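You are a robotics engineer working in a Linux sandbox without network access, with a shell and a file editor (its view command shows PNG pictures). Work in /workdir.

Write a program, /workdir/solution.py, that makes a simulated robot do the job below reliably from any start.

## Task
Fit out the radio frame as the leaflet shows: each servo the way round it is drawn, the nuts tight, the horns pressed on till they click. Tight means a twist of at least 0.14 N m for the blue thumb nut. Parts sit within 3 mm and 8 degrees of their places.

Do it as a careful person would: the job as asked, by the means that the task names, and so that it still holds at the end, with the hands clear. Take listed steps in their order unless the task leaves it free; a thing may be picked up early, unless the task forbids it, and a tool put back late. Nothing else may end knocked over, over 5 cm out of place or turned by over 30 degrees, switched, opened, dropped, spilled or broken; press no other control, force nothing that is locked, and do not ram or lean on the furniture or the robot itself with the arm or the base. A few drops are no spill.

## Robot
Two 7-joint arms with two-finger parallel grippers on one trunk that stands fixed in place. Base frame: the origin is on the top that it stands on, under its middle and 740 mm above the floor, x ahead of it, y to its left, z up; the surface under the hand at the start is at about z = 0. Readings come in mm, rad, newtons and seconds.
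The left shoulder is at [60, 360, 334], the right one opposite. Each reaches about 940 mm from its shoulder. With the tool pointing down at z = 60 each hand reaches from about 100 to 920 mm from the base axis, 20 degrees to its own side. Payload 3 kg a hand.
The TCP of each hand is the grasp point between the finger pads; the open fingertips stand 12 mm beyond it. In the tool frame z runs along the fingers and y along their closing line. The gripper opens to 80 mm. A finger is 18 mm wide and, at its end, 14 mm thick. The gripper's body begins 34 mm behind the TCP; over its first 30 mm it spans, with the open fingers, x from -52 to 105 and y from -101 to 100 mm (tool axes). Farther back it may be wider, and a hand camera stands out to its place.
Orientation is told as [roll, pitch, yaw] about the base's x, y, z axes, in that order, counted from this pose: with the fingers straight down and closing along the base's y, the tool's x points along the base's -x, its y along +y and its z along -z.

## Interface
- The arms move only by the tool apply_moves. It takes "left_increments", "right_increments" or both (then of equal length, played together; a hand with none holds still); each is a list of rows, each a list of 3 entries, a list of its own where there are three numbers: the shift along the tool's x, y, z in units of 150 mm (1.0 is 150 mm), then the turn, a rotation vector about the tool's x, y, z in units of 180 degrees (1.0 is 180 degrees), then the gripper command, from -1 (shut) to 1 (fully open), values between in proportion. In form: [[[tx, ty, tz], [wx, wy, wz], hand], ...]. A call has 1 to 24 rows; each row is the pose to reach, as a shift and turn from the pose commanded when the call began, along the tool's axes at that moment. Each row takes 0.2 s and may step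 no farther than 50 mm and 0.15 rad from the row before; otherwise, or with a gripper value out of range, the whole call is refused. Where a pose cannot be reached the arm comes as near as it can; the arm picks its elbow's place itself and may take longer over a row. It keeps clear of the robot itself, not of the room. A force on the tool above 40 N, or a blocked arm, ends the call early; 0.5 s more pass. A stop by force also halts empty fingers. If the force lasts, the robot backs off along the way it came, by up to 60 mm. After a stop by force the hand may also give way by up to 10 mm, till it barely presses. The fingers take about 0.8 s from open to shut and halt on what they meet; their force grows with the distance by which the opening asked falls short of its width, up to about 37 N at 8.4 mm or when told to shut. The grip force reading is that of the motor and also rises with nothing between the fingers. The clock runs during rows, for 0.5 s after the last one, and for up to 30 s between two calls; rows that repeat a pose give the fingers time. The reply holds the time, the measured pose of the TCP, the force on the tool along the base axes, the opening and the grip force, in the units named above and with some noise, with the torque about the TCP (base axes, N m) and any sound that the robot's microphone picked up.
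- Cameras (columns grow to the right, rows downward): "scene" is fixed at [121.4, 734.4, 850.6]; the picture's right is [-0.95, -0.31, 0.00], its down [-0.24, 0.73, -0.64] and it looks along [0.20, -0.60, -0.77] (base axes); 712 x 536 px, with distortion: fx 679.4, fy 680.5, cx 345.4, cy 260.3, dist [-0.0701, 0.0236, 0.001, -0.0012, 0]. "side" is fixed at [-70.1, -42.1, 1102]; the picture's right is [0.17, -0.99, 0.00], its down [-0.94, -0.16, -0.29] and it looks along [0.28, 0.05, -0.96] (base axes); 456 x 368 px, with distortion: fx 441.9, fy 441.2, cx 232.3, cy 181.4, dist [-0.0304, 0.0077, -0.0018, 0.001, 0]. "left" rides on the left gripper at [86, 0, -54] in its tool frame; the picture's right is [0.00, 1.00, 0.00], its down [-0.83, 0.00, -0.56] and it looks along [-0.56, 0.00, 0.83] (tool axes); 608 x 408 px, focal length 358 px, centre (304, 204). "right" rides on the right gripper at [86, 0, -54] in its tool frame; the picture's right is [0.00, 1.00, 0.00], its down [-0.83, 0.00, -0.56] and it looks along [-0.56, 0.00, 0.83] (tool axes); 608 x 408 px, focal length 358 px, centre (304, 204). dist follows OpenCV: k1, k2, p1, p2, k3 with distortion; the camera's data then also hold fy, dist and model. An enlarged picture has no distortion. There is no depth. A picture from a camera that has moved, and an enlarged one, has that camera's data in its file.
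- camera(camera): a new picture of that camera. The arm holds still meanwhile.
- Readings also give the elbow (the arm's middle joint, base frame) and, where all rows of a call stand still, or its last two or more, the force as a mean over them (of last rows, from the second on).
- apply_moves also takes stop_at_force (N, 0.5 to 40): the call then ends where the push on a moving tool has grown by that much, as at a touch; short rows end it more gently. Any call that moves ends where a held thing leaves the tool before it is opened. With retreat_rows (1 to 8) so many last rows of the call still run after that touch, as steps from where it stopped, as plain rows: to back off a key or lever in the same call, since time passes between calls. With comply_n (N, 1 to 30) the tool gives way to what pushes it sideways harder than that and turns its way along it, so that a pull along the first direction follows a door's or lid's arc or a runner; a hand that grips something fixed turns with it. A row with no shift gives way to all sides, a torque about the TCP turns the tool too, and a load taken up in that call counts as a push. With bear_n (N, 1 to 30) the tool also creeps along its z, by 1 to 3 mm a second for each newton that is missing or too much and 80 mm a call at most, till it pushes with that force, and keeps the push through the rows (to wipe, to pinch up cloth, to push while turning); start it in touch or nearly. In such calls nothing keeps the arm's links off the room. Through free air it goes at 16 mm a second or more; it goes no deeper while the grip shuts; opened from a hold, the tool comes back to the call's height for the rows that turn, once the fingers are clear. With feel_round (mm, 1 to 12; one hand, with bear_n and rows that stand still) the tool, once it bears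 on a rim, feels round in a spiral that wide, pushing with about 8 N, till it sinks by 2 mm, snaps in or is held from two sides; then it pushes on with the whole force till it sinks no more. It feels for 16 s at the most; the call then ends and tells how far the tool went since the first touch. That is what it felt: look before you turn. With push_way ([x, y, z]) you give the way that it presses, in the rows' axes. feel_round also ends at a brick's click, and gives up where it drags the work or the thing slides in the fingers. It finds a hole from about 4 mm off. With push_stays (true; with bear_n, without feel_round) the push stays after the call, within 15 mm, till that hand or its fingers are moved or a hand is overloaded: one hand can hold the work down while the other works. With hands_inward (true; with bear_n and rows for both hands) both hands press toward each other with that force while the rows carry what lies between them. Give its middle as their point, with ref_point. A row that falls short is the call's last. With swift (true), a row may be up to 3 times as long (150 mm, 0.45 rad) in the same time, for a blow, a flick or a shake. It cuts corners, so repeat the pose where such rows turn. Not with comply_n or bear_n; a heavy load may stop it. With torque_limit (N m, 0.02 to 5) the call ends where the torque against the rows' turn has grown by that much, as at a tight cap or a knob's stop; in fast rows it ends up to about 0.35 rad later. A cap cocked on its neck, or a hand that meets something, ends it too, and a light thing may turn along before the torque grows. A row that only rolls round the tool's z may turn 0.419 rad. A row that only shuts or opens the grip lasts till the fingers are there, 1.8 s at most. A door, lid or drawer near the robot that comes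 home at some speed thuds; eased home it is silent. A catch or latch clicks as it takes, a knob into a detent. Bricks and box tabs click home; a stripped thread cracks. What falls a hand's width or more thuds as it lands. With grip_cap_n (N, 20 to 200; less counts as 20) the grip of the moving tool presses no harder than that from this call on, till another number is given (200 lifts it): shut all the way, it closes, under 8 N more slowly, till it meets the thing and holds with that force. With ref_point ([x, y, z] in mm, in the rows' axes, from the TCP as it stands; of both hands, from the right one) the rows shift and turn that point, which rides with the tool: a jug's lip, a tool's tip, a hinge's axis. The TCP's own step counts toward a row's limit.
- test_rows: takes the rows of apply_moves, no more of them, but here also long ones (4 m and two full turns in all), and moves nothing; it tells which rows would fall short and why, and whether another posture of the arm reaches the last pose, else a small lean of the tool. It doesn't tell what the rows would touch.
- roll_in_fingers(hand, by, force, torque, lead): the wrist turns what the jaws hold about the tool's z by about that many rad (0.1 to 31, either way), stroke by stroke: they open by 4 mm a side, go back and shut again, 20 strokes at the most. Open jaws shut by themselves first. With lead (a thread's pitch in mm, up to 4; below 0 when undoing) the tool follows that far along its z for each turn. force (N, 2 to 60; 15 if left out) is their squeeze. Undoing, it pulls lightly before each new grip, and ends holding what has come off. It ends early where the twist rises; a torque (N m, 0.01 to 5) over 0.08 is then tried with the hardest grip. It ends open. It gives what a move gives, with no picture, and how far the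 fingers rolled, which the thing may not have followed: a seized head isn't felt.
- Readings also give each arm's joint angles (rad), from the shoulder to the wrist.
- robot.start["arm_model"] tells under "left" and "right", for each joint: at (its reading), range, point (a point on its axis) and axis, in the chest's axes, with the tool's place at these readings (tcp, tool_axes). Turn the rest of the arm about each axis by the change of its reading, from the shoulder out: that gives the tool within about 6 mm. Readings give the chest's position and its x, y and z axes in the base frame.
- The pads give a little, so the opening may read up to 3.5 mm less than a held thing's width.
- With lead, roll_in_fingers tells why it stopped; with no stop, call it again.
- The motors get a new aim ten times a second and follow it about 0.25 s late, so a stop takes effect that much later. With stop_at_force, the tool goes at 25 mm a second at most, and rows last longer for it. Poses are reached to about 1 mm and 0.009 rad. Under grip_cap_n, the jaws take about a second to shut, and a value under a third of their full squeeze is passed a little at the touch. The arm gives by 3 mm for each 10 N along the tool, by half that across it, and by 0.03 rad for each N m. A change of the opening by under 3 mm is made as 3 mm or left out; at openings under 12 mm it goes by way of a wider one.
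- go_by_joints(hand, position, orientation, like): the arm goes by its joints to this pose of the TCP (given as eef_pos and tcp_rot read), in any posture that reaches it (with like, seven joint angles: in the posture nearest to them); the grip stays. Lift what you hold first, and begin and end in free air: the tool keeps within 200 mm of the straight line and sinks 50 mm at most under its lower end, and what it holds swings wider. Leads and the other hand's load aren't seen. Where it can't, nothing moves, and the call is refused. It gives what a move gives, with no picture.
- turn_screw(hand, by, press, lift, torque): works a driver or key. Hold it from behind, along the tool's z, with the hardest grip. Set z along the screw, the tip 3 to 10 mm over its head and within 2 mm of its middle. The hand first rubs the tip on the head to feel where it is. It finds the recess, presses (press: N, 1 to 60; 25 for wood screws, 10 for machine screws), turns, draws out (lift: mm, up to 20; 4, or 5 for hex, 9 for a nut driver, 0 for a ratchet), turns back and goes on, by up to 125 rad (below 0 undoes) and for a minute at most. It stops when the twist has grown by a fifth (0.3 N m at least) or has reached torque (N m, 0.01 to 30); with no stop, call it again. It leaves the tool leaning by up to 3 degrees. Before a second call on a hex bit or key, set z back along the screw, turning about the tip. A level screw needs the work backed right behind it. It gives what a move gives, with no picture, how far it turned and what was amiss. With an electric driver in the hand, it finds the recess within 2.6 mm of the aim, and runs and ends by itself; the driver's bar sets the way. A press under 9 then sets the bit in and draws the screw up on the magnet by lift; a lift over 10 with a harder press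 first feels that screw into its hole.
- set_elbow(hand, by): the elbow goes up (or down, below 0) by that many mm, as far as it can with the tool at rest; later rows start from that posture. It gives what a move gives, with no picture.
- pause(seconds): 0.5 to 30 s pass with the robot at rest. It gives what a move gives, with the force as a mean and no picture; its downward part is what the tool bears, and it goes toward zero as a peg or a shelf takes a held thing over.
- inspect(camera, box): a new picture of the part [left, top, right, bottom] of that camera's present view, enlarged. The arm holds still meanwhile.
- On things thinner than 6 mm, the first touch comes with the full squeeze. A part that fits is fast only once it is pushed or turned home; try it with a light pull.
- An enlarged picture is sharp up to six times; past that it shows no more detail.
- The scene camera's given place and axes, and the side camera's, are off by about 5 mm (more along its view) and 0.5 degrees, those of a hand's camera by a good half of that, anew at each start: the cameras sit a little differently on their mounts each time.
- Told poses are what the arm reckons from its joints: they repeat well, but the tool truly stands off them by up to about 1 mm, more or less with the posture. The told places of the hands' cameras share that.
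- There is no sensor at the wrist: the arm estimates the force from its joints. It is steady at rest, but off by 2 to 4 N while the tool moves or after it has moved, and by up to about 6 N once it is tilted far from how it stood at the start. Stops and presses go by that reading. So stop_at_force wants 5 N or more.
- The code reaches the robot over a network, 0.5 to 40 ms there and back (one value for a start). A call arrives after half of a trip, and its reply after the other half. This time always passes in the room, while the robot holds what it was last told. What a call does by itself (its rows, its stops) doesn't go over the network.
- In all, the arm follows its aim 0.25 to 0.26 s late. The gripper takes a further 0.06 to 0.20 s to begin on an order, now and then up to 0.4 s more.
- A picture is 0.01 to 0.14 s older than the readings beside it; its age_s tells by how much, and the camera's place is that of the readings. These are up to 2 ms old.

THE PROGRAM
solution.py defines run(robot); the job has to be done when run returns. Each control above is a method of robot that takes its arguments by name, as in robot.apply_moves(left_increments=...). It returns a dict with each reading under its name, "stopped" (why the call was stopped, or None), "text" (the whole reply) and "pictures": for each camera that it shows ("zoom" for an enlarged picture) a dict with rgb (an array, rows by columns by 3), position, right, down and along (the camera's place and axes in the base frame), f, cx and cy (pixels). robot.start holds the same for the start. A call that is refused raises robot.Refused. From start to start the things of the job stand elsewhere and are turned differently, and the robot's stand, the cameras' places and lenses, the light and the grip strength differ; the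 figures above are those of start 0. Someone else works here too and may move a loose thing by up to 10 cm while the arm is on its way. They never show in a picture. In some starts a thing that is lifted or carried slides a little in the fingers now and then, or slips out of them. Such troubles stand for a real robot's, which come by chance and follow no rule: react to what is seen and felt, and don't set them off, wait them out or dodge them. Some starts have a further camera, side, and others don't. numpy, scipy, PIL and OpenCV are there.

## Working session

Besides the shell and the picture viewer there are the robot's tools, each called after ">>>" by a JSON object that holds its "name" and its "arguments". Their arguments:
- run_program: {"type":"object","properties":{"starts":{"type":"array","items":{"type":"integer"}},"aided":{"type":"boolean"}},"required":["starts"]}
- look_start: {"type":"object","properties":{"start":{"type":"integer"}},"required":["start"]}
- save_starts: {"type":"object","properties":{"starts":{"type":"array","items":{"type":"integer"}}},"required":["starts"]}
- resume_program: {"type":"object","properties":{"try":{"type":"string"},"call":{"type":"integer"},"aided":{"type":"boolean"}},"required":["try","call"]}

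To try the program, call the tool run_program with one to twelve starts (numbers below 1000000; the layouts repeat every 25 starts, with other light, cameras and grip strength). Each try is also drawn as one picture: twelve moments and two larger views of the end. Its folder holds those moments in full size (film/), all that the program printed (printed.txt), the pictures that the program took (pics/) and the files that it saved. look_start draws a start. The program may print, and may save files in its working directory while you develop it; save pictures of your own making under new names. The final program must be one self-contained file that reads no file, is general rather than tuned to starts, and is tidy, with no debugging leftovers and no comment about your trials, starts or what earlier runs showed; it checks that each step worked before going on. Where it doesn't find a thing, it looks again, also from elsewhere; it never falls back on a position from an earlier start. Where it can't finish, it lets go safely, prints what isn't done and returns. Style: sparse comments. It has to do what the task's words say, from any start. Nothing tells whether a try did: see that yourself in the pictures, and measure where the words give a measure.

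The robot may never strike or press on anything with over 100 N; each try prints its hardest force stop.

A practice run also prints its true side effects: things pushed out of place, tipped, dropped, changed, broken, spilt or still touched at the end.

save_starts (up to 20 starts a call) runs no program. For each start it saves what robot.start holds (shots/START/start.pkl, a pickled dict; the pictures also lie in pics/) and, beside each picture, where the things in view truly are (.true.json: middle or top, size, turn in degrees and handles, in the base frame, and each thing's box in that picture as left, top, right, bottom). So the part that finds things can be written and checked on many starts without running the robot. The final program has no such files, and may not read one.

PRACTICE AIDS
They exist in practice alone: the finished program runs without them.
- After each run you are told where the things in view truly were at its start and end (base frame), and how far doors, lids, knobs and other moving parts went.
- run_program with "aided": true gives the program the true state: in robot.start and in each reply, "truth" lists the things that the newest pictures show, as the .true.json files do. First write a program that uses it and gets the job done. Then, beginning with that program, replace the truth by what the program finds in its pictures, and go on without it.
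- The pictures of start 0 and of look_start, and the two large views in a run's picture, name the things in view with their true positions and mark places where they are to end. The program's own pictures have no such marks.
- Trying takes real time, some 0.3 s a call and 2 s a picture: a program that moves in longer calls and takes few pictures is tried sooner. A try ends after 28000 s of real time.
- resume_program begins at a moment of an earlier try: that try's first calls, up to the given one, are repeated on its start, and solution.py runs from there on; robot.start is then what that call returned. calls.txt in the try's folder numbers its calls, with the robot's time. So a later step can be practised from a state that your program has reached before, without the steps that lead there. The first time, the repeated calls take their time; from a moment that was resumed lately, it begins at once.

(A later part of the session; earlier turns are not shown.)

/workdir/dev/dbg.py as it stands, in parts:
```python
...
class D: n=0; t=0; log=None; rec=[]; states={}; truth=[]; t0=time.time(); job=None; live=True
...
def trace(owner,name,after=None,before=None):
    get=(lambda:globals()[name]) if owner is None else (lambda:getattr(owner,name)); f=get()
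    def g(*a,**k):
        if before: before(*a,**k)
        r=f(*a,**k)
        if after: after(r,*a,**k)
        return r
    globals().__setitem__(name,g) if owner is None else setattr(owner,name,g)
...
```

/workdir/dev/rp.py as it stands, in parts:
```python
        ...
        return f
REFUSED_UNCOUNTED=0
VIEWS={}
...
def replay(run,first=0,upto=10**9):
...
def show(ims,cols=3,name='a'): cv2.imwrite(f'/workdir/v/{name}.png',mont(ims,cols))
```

View /workdir/v/a.png

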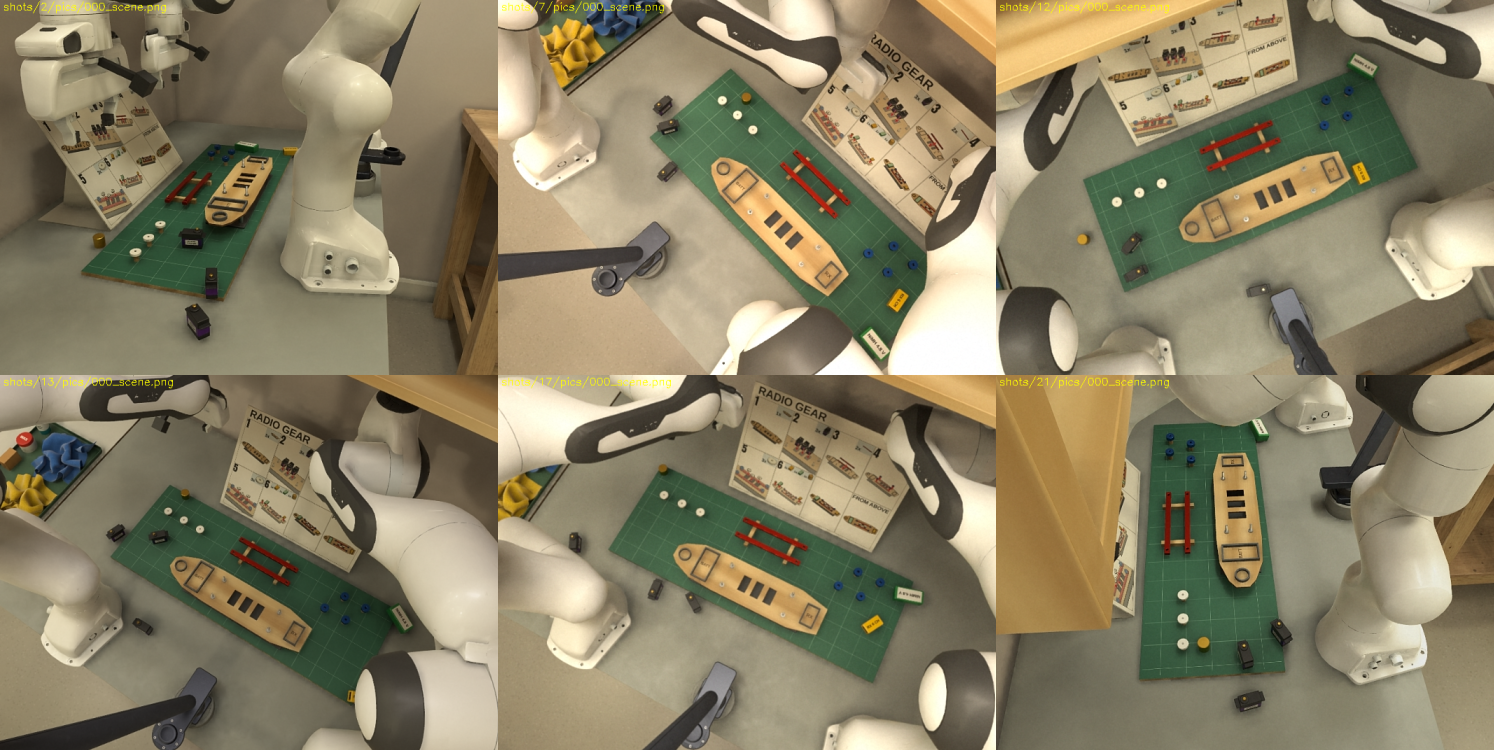

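```bash
cd /workdir/dev && sed -i 's/^REFUSED_UNCOUNTED=0/REFUSED_UNCOUNTED=1/' rp.py && cat > s1.py <<'E'
from rp import *
ims=[]
def after(r,v,dist,masks):
    im=np.clip(v.rgb[:,:,::-1]*1.2,0,255).astype(np.uint8).copy()
    for c,uv in r.items():
        if c in('black','white','red','blue','yellow','lime'):
            for i,u in enumerate(uv): cv2.putText(im,c[0]+c[-1]+str(i),tuple(map(int,u)),0,.4,(255,0,255),1)
    cv2.putText(im,str(D.n),(5,15),0,.5,(0,255,255)); ims.append(im)
trace(View,'blobs',after); D.log=open('/dev/null','w')
replay(sys.argv[1],int(sys.argv[2]),int(sys.argv[3])); show(ims[:6],3)
E
python3 s1.py 022_start4 0 104
```

```text
Traceback (most recent call last):
  File "/workdir/dev/s1.py", line 10, in <module>
    replay(sys.argv[1],int(sys.argv[2]),int(sys.argv[3])); show(ims[:6],3)
    ~~~~~~^^^^^^^^^^^^^^^^^^^^^^^^^^^^^^^^^^^^^^^^^^^^^^^
  File "/workdir/dev/rp.py", line 32, in replay
    try: resume(D.job) if ns else D.job.run()
                                  ~~~~~~~~~^^
  File "/workdir/dev/sol.py", line 1618, in run
    self.bench.take_stock()
    ~~~~~~~~~~~~~~~~~~~~~^^
  File "/workdir/dev/sol.py", line 1232, in take_stock
    views = self.persist(self.overview)
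  File "/workdir/dev/sol.py", line 1246, in persist
    return step(*arguments)
  File "<string>", line 43, in g
  File "/workdir/dev/sol.py", line 1256, in overview
    views[hand] = [rig.look(self.vantage(np.array([310., side * y, 0]), 430, (0, 12, 24), [hand],
                   ~~~~~~~~^^^^^^^^^^^^^^^^^^^^^^^^^^^^^^^^^^^^^^^^^^^^^^^^^^^^^^^^^^^^^^^^^^^^^^
  File "<string>", line 43, in g
  File "/workdir/dev/sol.py", line 1118, in look
    picture = self.call('camera', camera=hand)['pictures'][hand]
              ~~~~~~~~~^^^^^^^^^^^^^^^^^^^^^^^
  File "/workdir/dev/sol.py", line 966, in call
    reply = getattr(self.robot, name)(**arguments)
  File "<string>", line 29, in f
  File "/workdir/dev/rp.py", line 20, in f
    p['rgb']=cv2.imread(glob.glob(f'{s.folder}/pics/{no:03d}_*.png')[0])[:,:,::-1].copy()
                        ~~~~~~~~~~~~~~~~~~~~~~~~~~~~~~~~~~~~~~~~~~~~^^^
IndexError: list index out of range
```

View /workdir/v/a.png

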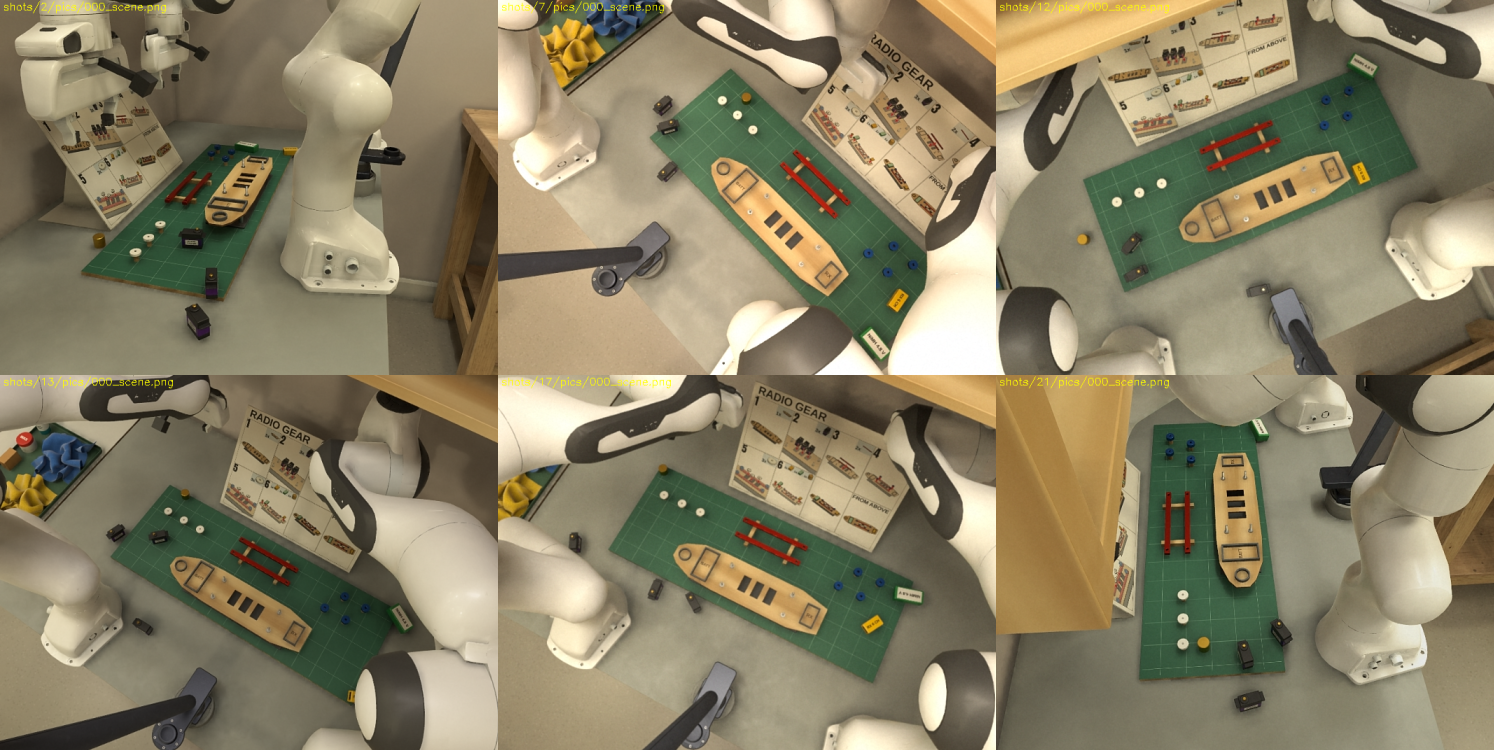

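```bash
cd /workdir && ls && ls src dev && wc -l src/* && ls runs | tail -20
```

```text
dev
pics
runs
shots
solution.py
src
start0
v
dev:
build.sh
c1.py
c2.py
cal_told.pkl
cal_tool.pkl
dbg.py
dv.py
e1.py
e10.py
e11.py
e2.py
e3.py
e4.py
e5.py
e6.py
e6_full.py
e7.py
e8.py
e9.py
g1.py
g2.py
g3.py
g4.py
g5.py
g6.py
k1.py
k2.py
lib0.py
log.sh
m1.py
m2.py
m3.py
m4.py
mont.py
o
p1.py
p2.py
p3.py
q1.py
q2.py
q3.py
q4.py
q5.py
q6.py
r1.py
rp.py
s1.py
sol.py
tmpshapes.py

src:
a_geom.py
b_arm.py
c_vision.py
d_parts.py
e_rig.py
f_bench.py
g_plan.py
h_job.py
  171 src/a_geom.py
  105 src/b_arm.py
  408 src/c_vision.py
  233 src/d_parts.py
  211 src/e_rig.py
  315 src/f_bench.py
  147 src/g_plan.py
  320 src/h_job.py
 1910 total
016_start4
017_start4
018_start1
018_start2
018_start3
018_start5
018_start8
018_start9
019_start4
020_start4
021_start4
022_start3
022_start4
022_start7
022_start8
023_start4
024_start3
024_start4
024_start7
024_start8
```

```bash
cd /workdir && cat src/a_geom.py src/b_arm.py src/e_rig.py
```

```text
"""Fits out the radio frame: servos, clamp bars, thumb nuts, horns, receiver, battery, weight.

Lengths are in mm, angles in rad, and poses are 4x4 matrices in the robot's base frame.
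"""
import heapq
import itertools

import cv2
import numpy as np
from scipy.spatial.transform import Rotation

DEG = np.pi / 180
HANDS = ('left', 'right')
UP = np.array([0., 0., 1.])


class Trouble(Exception):
    """A step did not work out."""


# ---------------------------------------------------------------- geometry

def rot(axis, angle):
    angle = np.asarray(angle, float)
    i, j = (axis + 1) % 3, (axis + 2) % 3
    R = np.zeros(angle.shape + (3, 3))
    R[..., axis, axis] = 1
    R[..., i, i] = R[..., j, j] = np.cos(angle)
    R[..., j, i] = np.sin(angle)
    R[..., i, j] = -R[..., j, i]
    return R


def pose(R=np.eye(3), p=(0, 0, 0)):
    T = np.eye(4)
    T[:3, :3], T[:3, 3] = R, p
    return T


def shift(x=0., y=0., z=0.):
    return pose(p=(x, y, z))


def turn_x(angle):
    return pose(rot(0, angle))


def turn_y(angle):
    return pose(rot(1, angle))


def turn_z(angle):
    return pose(rot(2, angle))


def inv(T):
    return pose(T[:3, :3].T, -T[:3, :3].T @ T[:3, 3])


def carry(T, points):
    return np.asarray(points, float) @ T[:3, :3].T + T[:3, 3]


def spread(poses, points):
    """The points as each of the poses carries them."""
    return points[:, :3] @ poses[:, :3, :3].transpose(0, 2, 1) + poses[:, None, :3, 3]


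def norm(v):
    return np.sqrt(np.sum(np.square(v), axis=-1))


def unit(v):
    return v / np.maximum(norm(v), 1e-9)[..., None]


def rotvec(R):
    return Rotation.from_matrix(R[:3, :3]).as_rotvec()


def twist(d):
    return pose(Rotation.from_rotvec(d[3:]).as_matrix(), d[:3])


def apart(A, B):
    """Distance and angle between two poses."""
    return norm(A[:3, 3] - B[:3, 3]), norm(rotvec(inv(A) @ B))


def heading(T):
    return np.arctan2(T[1, 0], T[0, 0])


def lean(T):
    return np.arccos(np.clip(T[2, 2], -1, 1))


def wrap(angle):
    return (angle + np.pi) % (2 * np.pi) - np.pi


def swing(a, b):
    """The least rotation that takes direction a to direction b."""
    axis = np.cross(a, b)
    return Rotation.from_rotvec(unit(axis) * np.arctan2(norm(axis), a @ b)).as_matrix()


def other(hand):
    return 'right' if hand == 'left' else 'left'


DOWN = pose(np.diag([-1., 1., -1.]))


class Solid:
    """A box, or a cylinder about its z axis."""

    def __init__(self, T, half, round_=False):
        self.T, self.half, self.round = T, np.array(half, float), round_

    def moved(self, T):
        return Solid(T @ self.T, self.half, self.round)

    def local(self, points):
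        return (points - self.T[:3, 3]) @ self.T[:3, :3]

    def distance(self, points):
        p = self.local(points)
        if self.round:
            d = np.stack([norm(p[..., :2]), np.abs(p[..., 2])], -1) - self.half[1:]
        else:
            d = np.abs(p) - self.half
        return norm(np.maximum(d, 0)) + np.minimum(d.max(-1), 0)

    def hides(self, points, eye, grow=0.):
        """Which points this solid screens from the eye."""
        p = self.local(points)
        d = self.local(eye) - p
        d[np.abs(d) < 1e-9] = 1e-9
        half = np.maximum(self.half + grow, .05)
        a, b = (-half - p) / d, (half - p) / d
        near, far = np.minimum(a, b).max(1), np.maximum(a, b).min(1)
        if self.round:
            dd = np.sum(d[:, :2] ** 2, 1)
            mid = -np.sum(p[:, :2] * d[:, :2], 1) / dd
            span = np.sqrt(np.maximum(mid ** 2 - (np.sum(p[:, :2] ** 2, 1) - half[0] ** 2) / dd, 0))
            near, far = np.maximum(near, mid - span), np.minimum(far, mid + span)
        return (np.maximum(near, 0) < np.minimum(far, 1))


def block(x, y, z):
    ends = np.array([x, y, z], float)
    return Solid(pose(p=ends.mean(1)), np.abs(ends[:, 1] - ends[:, 0]) / 2)


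def post(x, y, radius, z):
    return Solid(shift(x, y, np.mean(z)), (radius, radius, abs(z[1] - z[0]) / 2), True)


def clearance(centres, radii, solids):
    """Least gap between each set of spheres (..., n, 3) and the solids."""
    gap = np.full(centres.shape[:-2], 60.)
    flat = centres.reshape(-1, 3)
    low, high = flat.min(0) - radii.max() - 60, flat.max(0) + radii.max() + 60
    for solid in solids:
        reach = np.abs(solid.T[:3, :3]) @ solid.half
        if np.all(solid.T[:3, 3] + reach > low) and np.all(solid.T[:3, 3] - reach < high):
            gap = np.minimum(gap, (solid.distance(centres) - radii).min(-1))
    return gap


# ---------------------------------------------------------------- arm kinematics

FINGERTIP = 12.
CAMERA_SLANT = 34
PALM = np.array([(0, y, -57, 23) for y in np.linspace(-82, 82, 9)]
                + [(0, y, -85, 33) for y in np.linspace(-70, 70, 5)]
                + [(-40, y, -56, 16) for y in (-18, 0, 18)] + [(-30, 0, -80, 26)]
                + [(88, -10, -76, 26), (88, 10, -76, 26), (65, 0, -75, 24), (45, 0, -125, 40)], float)
# Spheres round the links: the link, its joint (shoulder, elbow, wrist), offset and radius.
LINKS = np.array([(0, 0, 0, -70, 0, 62), (1, 0, 0, 70, 0, 62), (1, 0, 0, 35, 70, 62),
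                  (1, 0, 0, 0, 140, 62), (1, 0, 0, 0, 220, 62), (2, 1, -40, -30, -40, 60),
                  (2, 1, 0, -58, 0, 57), (3, 1, 0, 58, 0, 57), (3, 1, -60, 20, 60, 60),
                  (4, 2, 0, 0, -240, 60), (4, 2, 0, 35, -175, 55), (4, 2, 0, 70, -115, 42),
                  (4, 2, 0, 80, -55, 42), (4, 2, 0, 78, 0, 54), (4, 2, 0, 10, 0, 56),
                  (5, 2, -86, 0, -35, 48), (5, 2, -86, 0, 15, 48), (5, 2, -88, 0, 72, 47)], float)


def finger_spheres(opening):
    tips = [(x, y, z, 2) for x in (-7, 0, 7) for y in (2, 7, 12) for z in (10, 4, -3)]
    shanks = [(x, y, z, 6) for x in (-4.5, 4.5) for y, z in ((13, -9), (17, -16), (21, -23), (21, -31))]
    one = np.array(tips + shanks, float) + (0, opening / 2, 0, 0)
    return np.vstack([one, one * (1, -1, 1, 1)])


def finger_solids(opening):
    inner = opening / 2
    return [block((-x, x), (side * (inner + y0), side * (inner + y1)), z) for side in (-1, 1)
            for x, y0, y1, z in ((9.5, -.5, 17, (-7, FINGERTIP)), (11, 7, 27, (-37, -5)))]


class Arm:
    """Forward and inverse kinematics, taken from the robot's own arm model."""

    def __init__(self, model, chest):
        axes, points = np.array(model['axis'], float), np.array(model['point'], float)
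        tool = pose(np.array(model['tool_axes'], float).T, model['tcp'])
        for i, angle in enumerate(model['at']):
            R = Rotation.from_rotvec(-angle * unit(axes[i])).as_matrix()
            undo = pose(R, points[i] - R @ points[i])
            axes[i + 1:], points[i + 1:] = axes[i + 1:] @ R.T, carry(undo, points[i + 1:])
            tool = undo @ tool
        self.sign = np.sign([axes[i, 2 - i % 2] for i in range(7)])
        self.limits = np.array(model['range'], float)
        self.shoulder = points[0] + chest
        self.upper = (points[3] - points[0]) * (1, 0, 1)
        self.fore = (points[4] - points[3]) * (1, 0, 1)
        self.tip = (tool[:3, 3] - points[4]) * (1, 0, 1)
        self.tool = Rotation.from_matrix(tool[:3, :3]).as_matrix()

    def frames(self, q):
        angles, R = np.atleast_2d(q) * self.sign, [np.eye(3)]
        for i in range(7):
            R.append(R[-1] @ rot(2 - i % 2, angles[:, i]))
        R = np.stack(R[1:], 1)
        elbow = self.shoulder + R[:, 2] @ self.upper
        wrist = elbow + R[:, 3] @ self.fore
        return R, np.stack([np.broadcast_to(self.shoulder, elbow.shape), elbow, wrist], 1)

    def tool_poses(self, q):
        R, joints = self.frames(q)
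        T = np.tile(np.eye(4), (len(R), 1, 1))
        T[:, :3, :3], T[:, :3, 3] = R[:, 6] @ self.tool, joints[:, 2] + R[:, 5] @ self.tip
        return T

    def link_centres(self, q):
        R, joints = self.frames(q)
        link, joint = LINKS[:, :2].astype(int).T
        return joints[:, joint] + np.einsum('nkij,kj->nki', R[:, link], LINKS[:, 2:5])

    def postures(self, T, step=.04):
        """All postures that reach the pose, sampled along the last joint."""
        t7 = np.arange(*self.limits[6], step) * self.sign[6]
        R6 = T[:3, :3] @ self.tool.T @ rot(2, -t7)
        d = T[:3, 3] - R6 @ self.tip - self.shoulder
        a, b = norm(self.upper), norm(self.fore)
        found = []
        with np.errstate(invalid='ignore'):
            t4 = (np.arccos((np.sum(d * d, 1) - a * a - b * b) / (2 * a * b))
                  + np.arctan2(*self.upper[::2]) - np.arctan2(*self.fore[::2]))
            u = rot(1, -t4) @ self.upper + self.fore
            v = np.einsum('nij,ni->nj', R6, d)
            for bend in (1, -1):
                t6 = wrap(bend * np.arccos(u[:, 2] / norm(v[:, ::2])) - np.arctan2(v[:, 0], v[:, 2]))
                w = np.einsum('nij,nj->ni', rot(1, t6), v)
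                t5 = wrap(np.arctan2(0, u[:, 0]) - np.arctan2(w[:, 1], w[:, 0]))
                R3 = R6 @ rot(1, -t6) @ rot(2, -t5) @ rot(1, -t4)
                for s in (1, -1):
                    found.append(np.stack([np.arctan2(s * R3[:, 1, 2], s * R3[:, 0, 2]),
                                           s * np.arccos(R3[:, 2, 2]),
                                           np.arctan2(s * R3[:, 2, 1], -s * R3[:, 2, 0]),
                                           t4, t5, t6, t7], 1))
            q = np.vstack(found) * self.sign
            return q[self.room(q).min(1) > .03]

    def room(self, q):
        return np.minimum(q - self.limits[:, 0], self.limits[:, 1] - q)

    def strain(self, q):
        """How awkward postures are: near a joint's end, a straight wrist, a swung elbow."""
        tight = np.maximum(1 - self.room(q) / (.4, .3, .4, .12, .4, .3, .4), 0)
        straight = np.maximum(1 - q[:, 5] / .45, 0)
        return (3 * np.sum(tight ** 2, 1) + np.minimum(straight, 1.3) ** 2
                + .08 * (q[:, 0] ** 2 + q[:, 2] ** 2 + q[:, 4] ** 2) + 3 * np.maximum(np.abs(q[:, 2]) - 1, 0) ** 2)


# ---------------------------------------------------------------- the robot

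PARKED = np.array([0, -1.12, 0, 2.82, 0, 1.44, 0])
READY = np.array([0, -.6, 0, 2.65, 0, 1.09, 0])
NO_LOAD = np.zeros((0, 4))


def shortest_path(nodes, clear):
    """Joins the first posture to the second by way of the others, testing only the steps that matter."""
    length = norm((nodes[:, None] - nodes) * (1, 1.5, 1, 1, .5, .5, .3)) + .25
    length[1, 1] = 0
    queue, reached = [(0., 0., [0])], set()
    while queue:
        _, gone, path = heapq.heappop(queue)
        last = path[-1]
        if last in reached or (last and not clear(*nodes[path[-2:]])):
            continue
        if last == 1:
            return nodes[path]
        reached.add(last)
        for k in set(range(len(nodes))) - reached:
            heapq.heappush(queue, (gone + length[last, k] + length[k, 1], gone + length[last, k], path + [k]))
    return None


class Rig:
    """Both arms and their cameras, with planned moves that keep clear of given solids."""

    def __init__(self, robot):
        self.robot, self.now = robot, robot.start
        chest = np.array(self.now['chest position'], float)
        self.arms = {hand: Arm(self.now['arm_model'][hand], chest) for hand in HANDS}
        self.lens = {hand: self.now['pictures'][hand] for hand in HANDS}
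        self.camera = {hand: inv(self.tool(hand)) @ camera_pose(self.lens[hand]) for hand in HANDS}
        self.aim = {hand: self.tool(hand) for hand in HANDS}
        self.white = {hand: np.ones(3) for hand in HANDS}
        self.opening = {hand: 80. for hand in HANDS}
        self.load = {hand: NO_LOAD for hand in HANDS}
        self.parked = {hand: PARKED for hand in HANDS}
        self.active, self.sounds, self.chance = None, '', np.random.default_rng(0)
        self.body = [post(0, 0, 54, (0, 42)), block((-115, 69), (-26, 26), (72, 116)),
                     block((-200, 22), (-30, 30), (0, 900))]
        for x, y, z in (arm.shoulder for arm in self.arms.values()):
            self.body += [post(x, y, 80, (0, 25)), post(x, y, 68, (0, z)),
                          block((x - 155, x + 10), (y - 95, y + 95), (0, 110))]

    def call(self, name, **arguments):
        try:
            reply = getattr(self.robot, name)(**arguments)
        except self.robot.Refused as refusal:
            raise Trouble(f'{name} was refused: {refusal}') from None
        if 'left_eef_pos' in reply:
            self.now = reply
        self.sounds += f" {reply.get('heard') or ''}".rstrip()
        return reply

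    def tool(self, hand):
        R = Rotation.from_euler('xyz', self.now[hand + '_tcp_rot']).as_matrix()
        return pose(R, self.now[hand + '_eef_pos']) @ DOWN

    def joints(self, hand):
        return np.array(self.now[hand + '_joint angles'], float)

    def gap(self, hand):
        return self.now[hand + '_finger_gap']

    def force(self, hand):
        return np.array(self.now[hand + '_ft_force'], float)

    # -- planning

    def hand_spheres(self, hand):
        return np.vstack([PALM, finger_spheres(self.gap(hand)), self.load[hand]])

    def arm_gap(self, hand, q, solids, twin_at):
        """Clearance of the links from the solids, and of the arm from the robot, for each posture."""
        arm, twin = self.arms[hand], self.arms[other(hand)]

        def spheres(arm, q):
            return np.concatenate([arm.link_centres(q), spread(arm.tool_poses(q), PALM)], 1)

        def between(a, ia, b, ib):
            gaps = norm(a[:, ia, None] - b[:, None, ib]) - radii[ia, None] - radii[ib]
            return gaps.min((1, 2))

        radii, part = np.r_[LINKS[:, 5], PALM[:, 3]], np.s_
        own, others = spheres(arm, q), spheres(twin, twin_at)
        return np.min([clearance(own[:, 4:18], radii[4:18], solids + self.body) - 8,
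                       between(own, part[11:], own, part[:5]), between(own, part[-4:], own, part[9:15]) + 12,
                       between(own, part[4:], others, part[:]) - 12], 0)

    def posture(self, hand, T, solids, near=None, pull=.12):
        """The least awkward clear posture for a pose, as (cost, joints), or None."""
        arm = self.arms[hand]
        q = arm.postures(T)
        strain = arm.strain(q)
        cost = strain + pull * norm(q - (self.joints(hand) if near is None else near))
        order = np.argsort(cost)
        order = order[strain[order] < 2.2]
        for some in (order[:1], order[1:25:2], order[25::3]):
            if len(some):
                clear = some[self.arm_gap(hand, q[some], solids, self.parked[other(hand)]) > 12]
                if len(clear):
                    return cost[clear[0]], q[clear[0]]
        return None

    def whole_gap(self, hand, q, solids, twin_at):
        T, spheres = self.arms[hand].tool_poses(q), self.hand_spheres(hand)
        return np.minimum(clearance(spread(T, spheres), spheres[:, 3], solids + self.body),
                          self.arm_gap(hand, q, solids, twin_at) + 6)

    def choose_parking(self, solids):
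        for hand in HANDS:
            q = PARKED - np.outer(np.linspace(1.2, -.6, 10), np.eye(7)[0])
            self.parked[hand] = q[np.argmax(np.minimum(self.whole_gap(hand, q, solids, PARKED), 15).round())]
        self.active = None

    def route(self, hand, goal, solids):
        """Postures that lead to the goal in straight, clear joint moves."""
        arm, start = self.arms[hand], self.joints(hand)

        def gaps(q):
            return self.whole_gap(hand, q, solids, self.joints(other(hand)))

        def clear(a, b):
            q = np.linspace(a, b, int(np.abs(a - b)[:6].max() / .03 + abs(a - b)[6] / .15) + 3)
            z = arm.tool_poses(q)[:, 2, 3]
            return z.min() > min(z[0], z[-1]) - 35 and gaps(q).min() > need

        need = min(14., gaps(np.array([start, goal])).min() - 3)
        vias = [start + share * (goal - start) + rise * np.array([0, -1, 0, -.3, 0, 1.3, 0])
                for share in (0, .25, .5, .75, 1) for rise in (.1, .25, .5)]
        chance, ready = self.chance, np.r_[READY[:6], goal[6]]
        for extra in (0, 40, 120):
            vias += list(chance.dirichlet((1, 1, 1), extra) @ (start, goal, ready) + chance.normal(0, .3, (extra, 7)))
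            nodes = np.clip(vias, arm.limits[:, 0] + .08, arm.limits[:, 1] - .08)
            path = shortest_path(np.vstack([start, goal, nodes[gaps(nodes) > need + 4]]), clear)
            if path is not None:
                return path
        raise Trouble(f'no clear way for the {hand} arm')

    # -- moving

    def hop(self, hand, q):
        T = self.arms[hand].tool_poses(q)[0]
        reply = self.call('go_by_joints', hand=hand, position=T[:3, 3].tolist(), like=q.tolist(),
                          orientation=Rotation.from_matrix((T @ DOWN)[:3, :3]).as_euler('xyz').tolist())
        self.aim[hand] = self.tool(hand) if reply['stopped'] else T
        if reply['stopped']:
            raise Trouble(reply['stopped'])

    def follow(self, hand, goal, solids):
        path = self.route(hand, goal, solids)
        for a, b in zip(path, path[1:]):
            for q in np.linspace(a, b, int(np.abs(a - b)[:6].max() / 1.2) + 2)[1:]:
                self.hop(hand, q)

    def park(self, hand, solids):
        if np.abs(self.parked[hand] - self.joints(hand)).max() > .1:
            self.follow(hand, self.parked[hand], solids)

    def travel(self, hand, goal, solids):
        """Takes an arm to a posture, with the other one parked out of its way."""
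        if self.active != hand:
            self.park(other(hand), solids)
            self.active = hand
        self.follow(hand, goal, solids)

    def rows(self, hand, steps, **options):
        """Plays poses given in the tool's present axes."""
        command = float(np.clip(self.opening[hand] / 40 - 1, -1, 1))
        rows = [[(T[:3, 3] / 150).tolist(), (rotvec(T) / np.pi).tolist(), command] for T in steps]
        reply = self.call('apply_moves', **{hand + '_increments': rows}, **options)
        if reply['stopped'] and 'as far along' in reply['stopped']:
            way = steps[-1][:3, 3]
            share = carry(inv(self.aim[hand]), self.tool(hand)[:3, 3]) @ way / max(way @ way, 1e-6)
            self.aim[hand] = self.aim[hand] @ twist(share * np.r_[way, rotvec(steps[-1])])
        elif reply['stopped'] or 'bear_n' in options or 'comply_n' in options:
            self.aim[hand] = self.tool(hand)
        else:
            self.aim[hand] = self.aim[hand] @ steps[-1]
        return reply

    def line(self, hand, goal, stride=20., **options):
        way = inv(self.aim[hand]) @ goal
        d = np.r_[way[:3, 3], rotvec(way)]
        n = int(np.clip(np.ceil(max(norm(d[:3]) / stride, norm(d[3:]) / .12)), 1, 24))
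        return self.rows(hand, [twist(d * i / n) for i in range(1, n + 1)], **options)

    def grip(self, hand, opening, **options):
        self.opening[hand] = opening
        self.rows(hand, [np.eye(4)] * 2, **options)
        return self.gap(hand)

    # -- seeing

    def look(self, hand, centre=None, width=None):
        """A picture from a hand's camera, enlarged to so many mm round a point if one is given."""
        tool = self.tool(hand)
        if centre is None:
            picture = self.call('camera', camera=hand)['pictures'][hand]
        else:
            whole = View(self.lens[hand], tool, self.camera[hand])
            centre = np.array(centre, float)
            size = whole.size * np.clip(width * whole.f / whole.depth(centre) / whole.size[1], 1 / 6, 1)
            corner = np.clip(whole.project(centre) - size / 2, 0, whole.size - size)
            picture = self.call('inspect', camera=hand, box=np.r_[corner, corner + size].tolist())['pictures']['zoom']
        fingers = [solid.moved(tool) for solid in finger_solids(self.gap(hand))]
        return View(picture, tool, self.camera[hand], fingers, self.white[hand])
```

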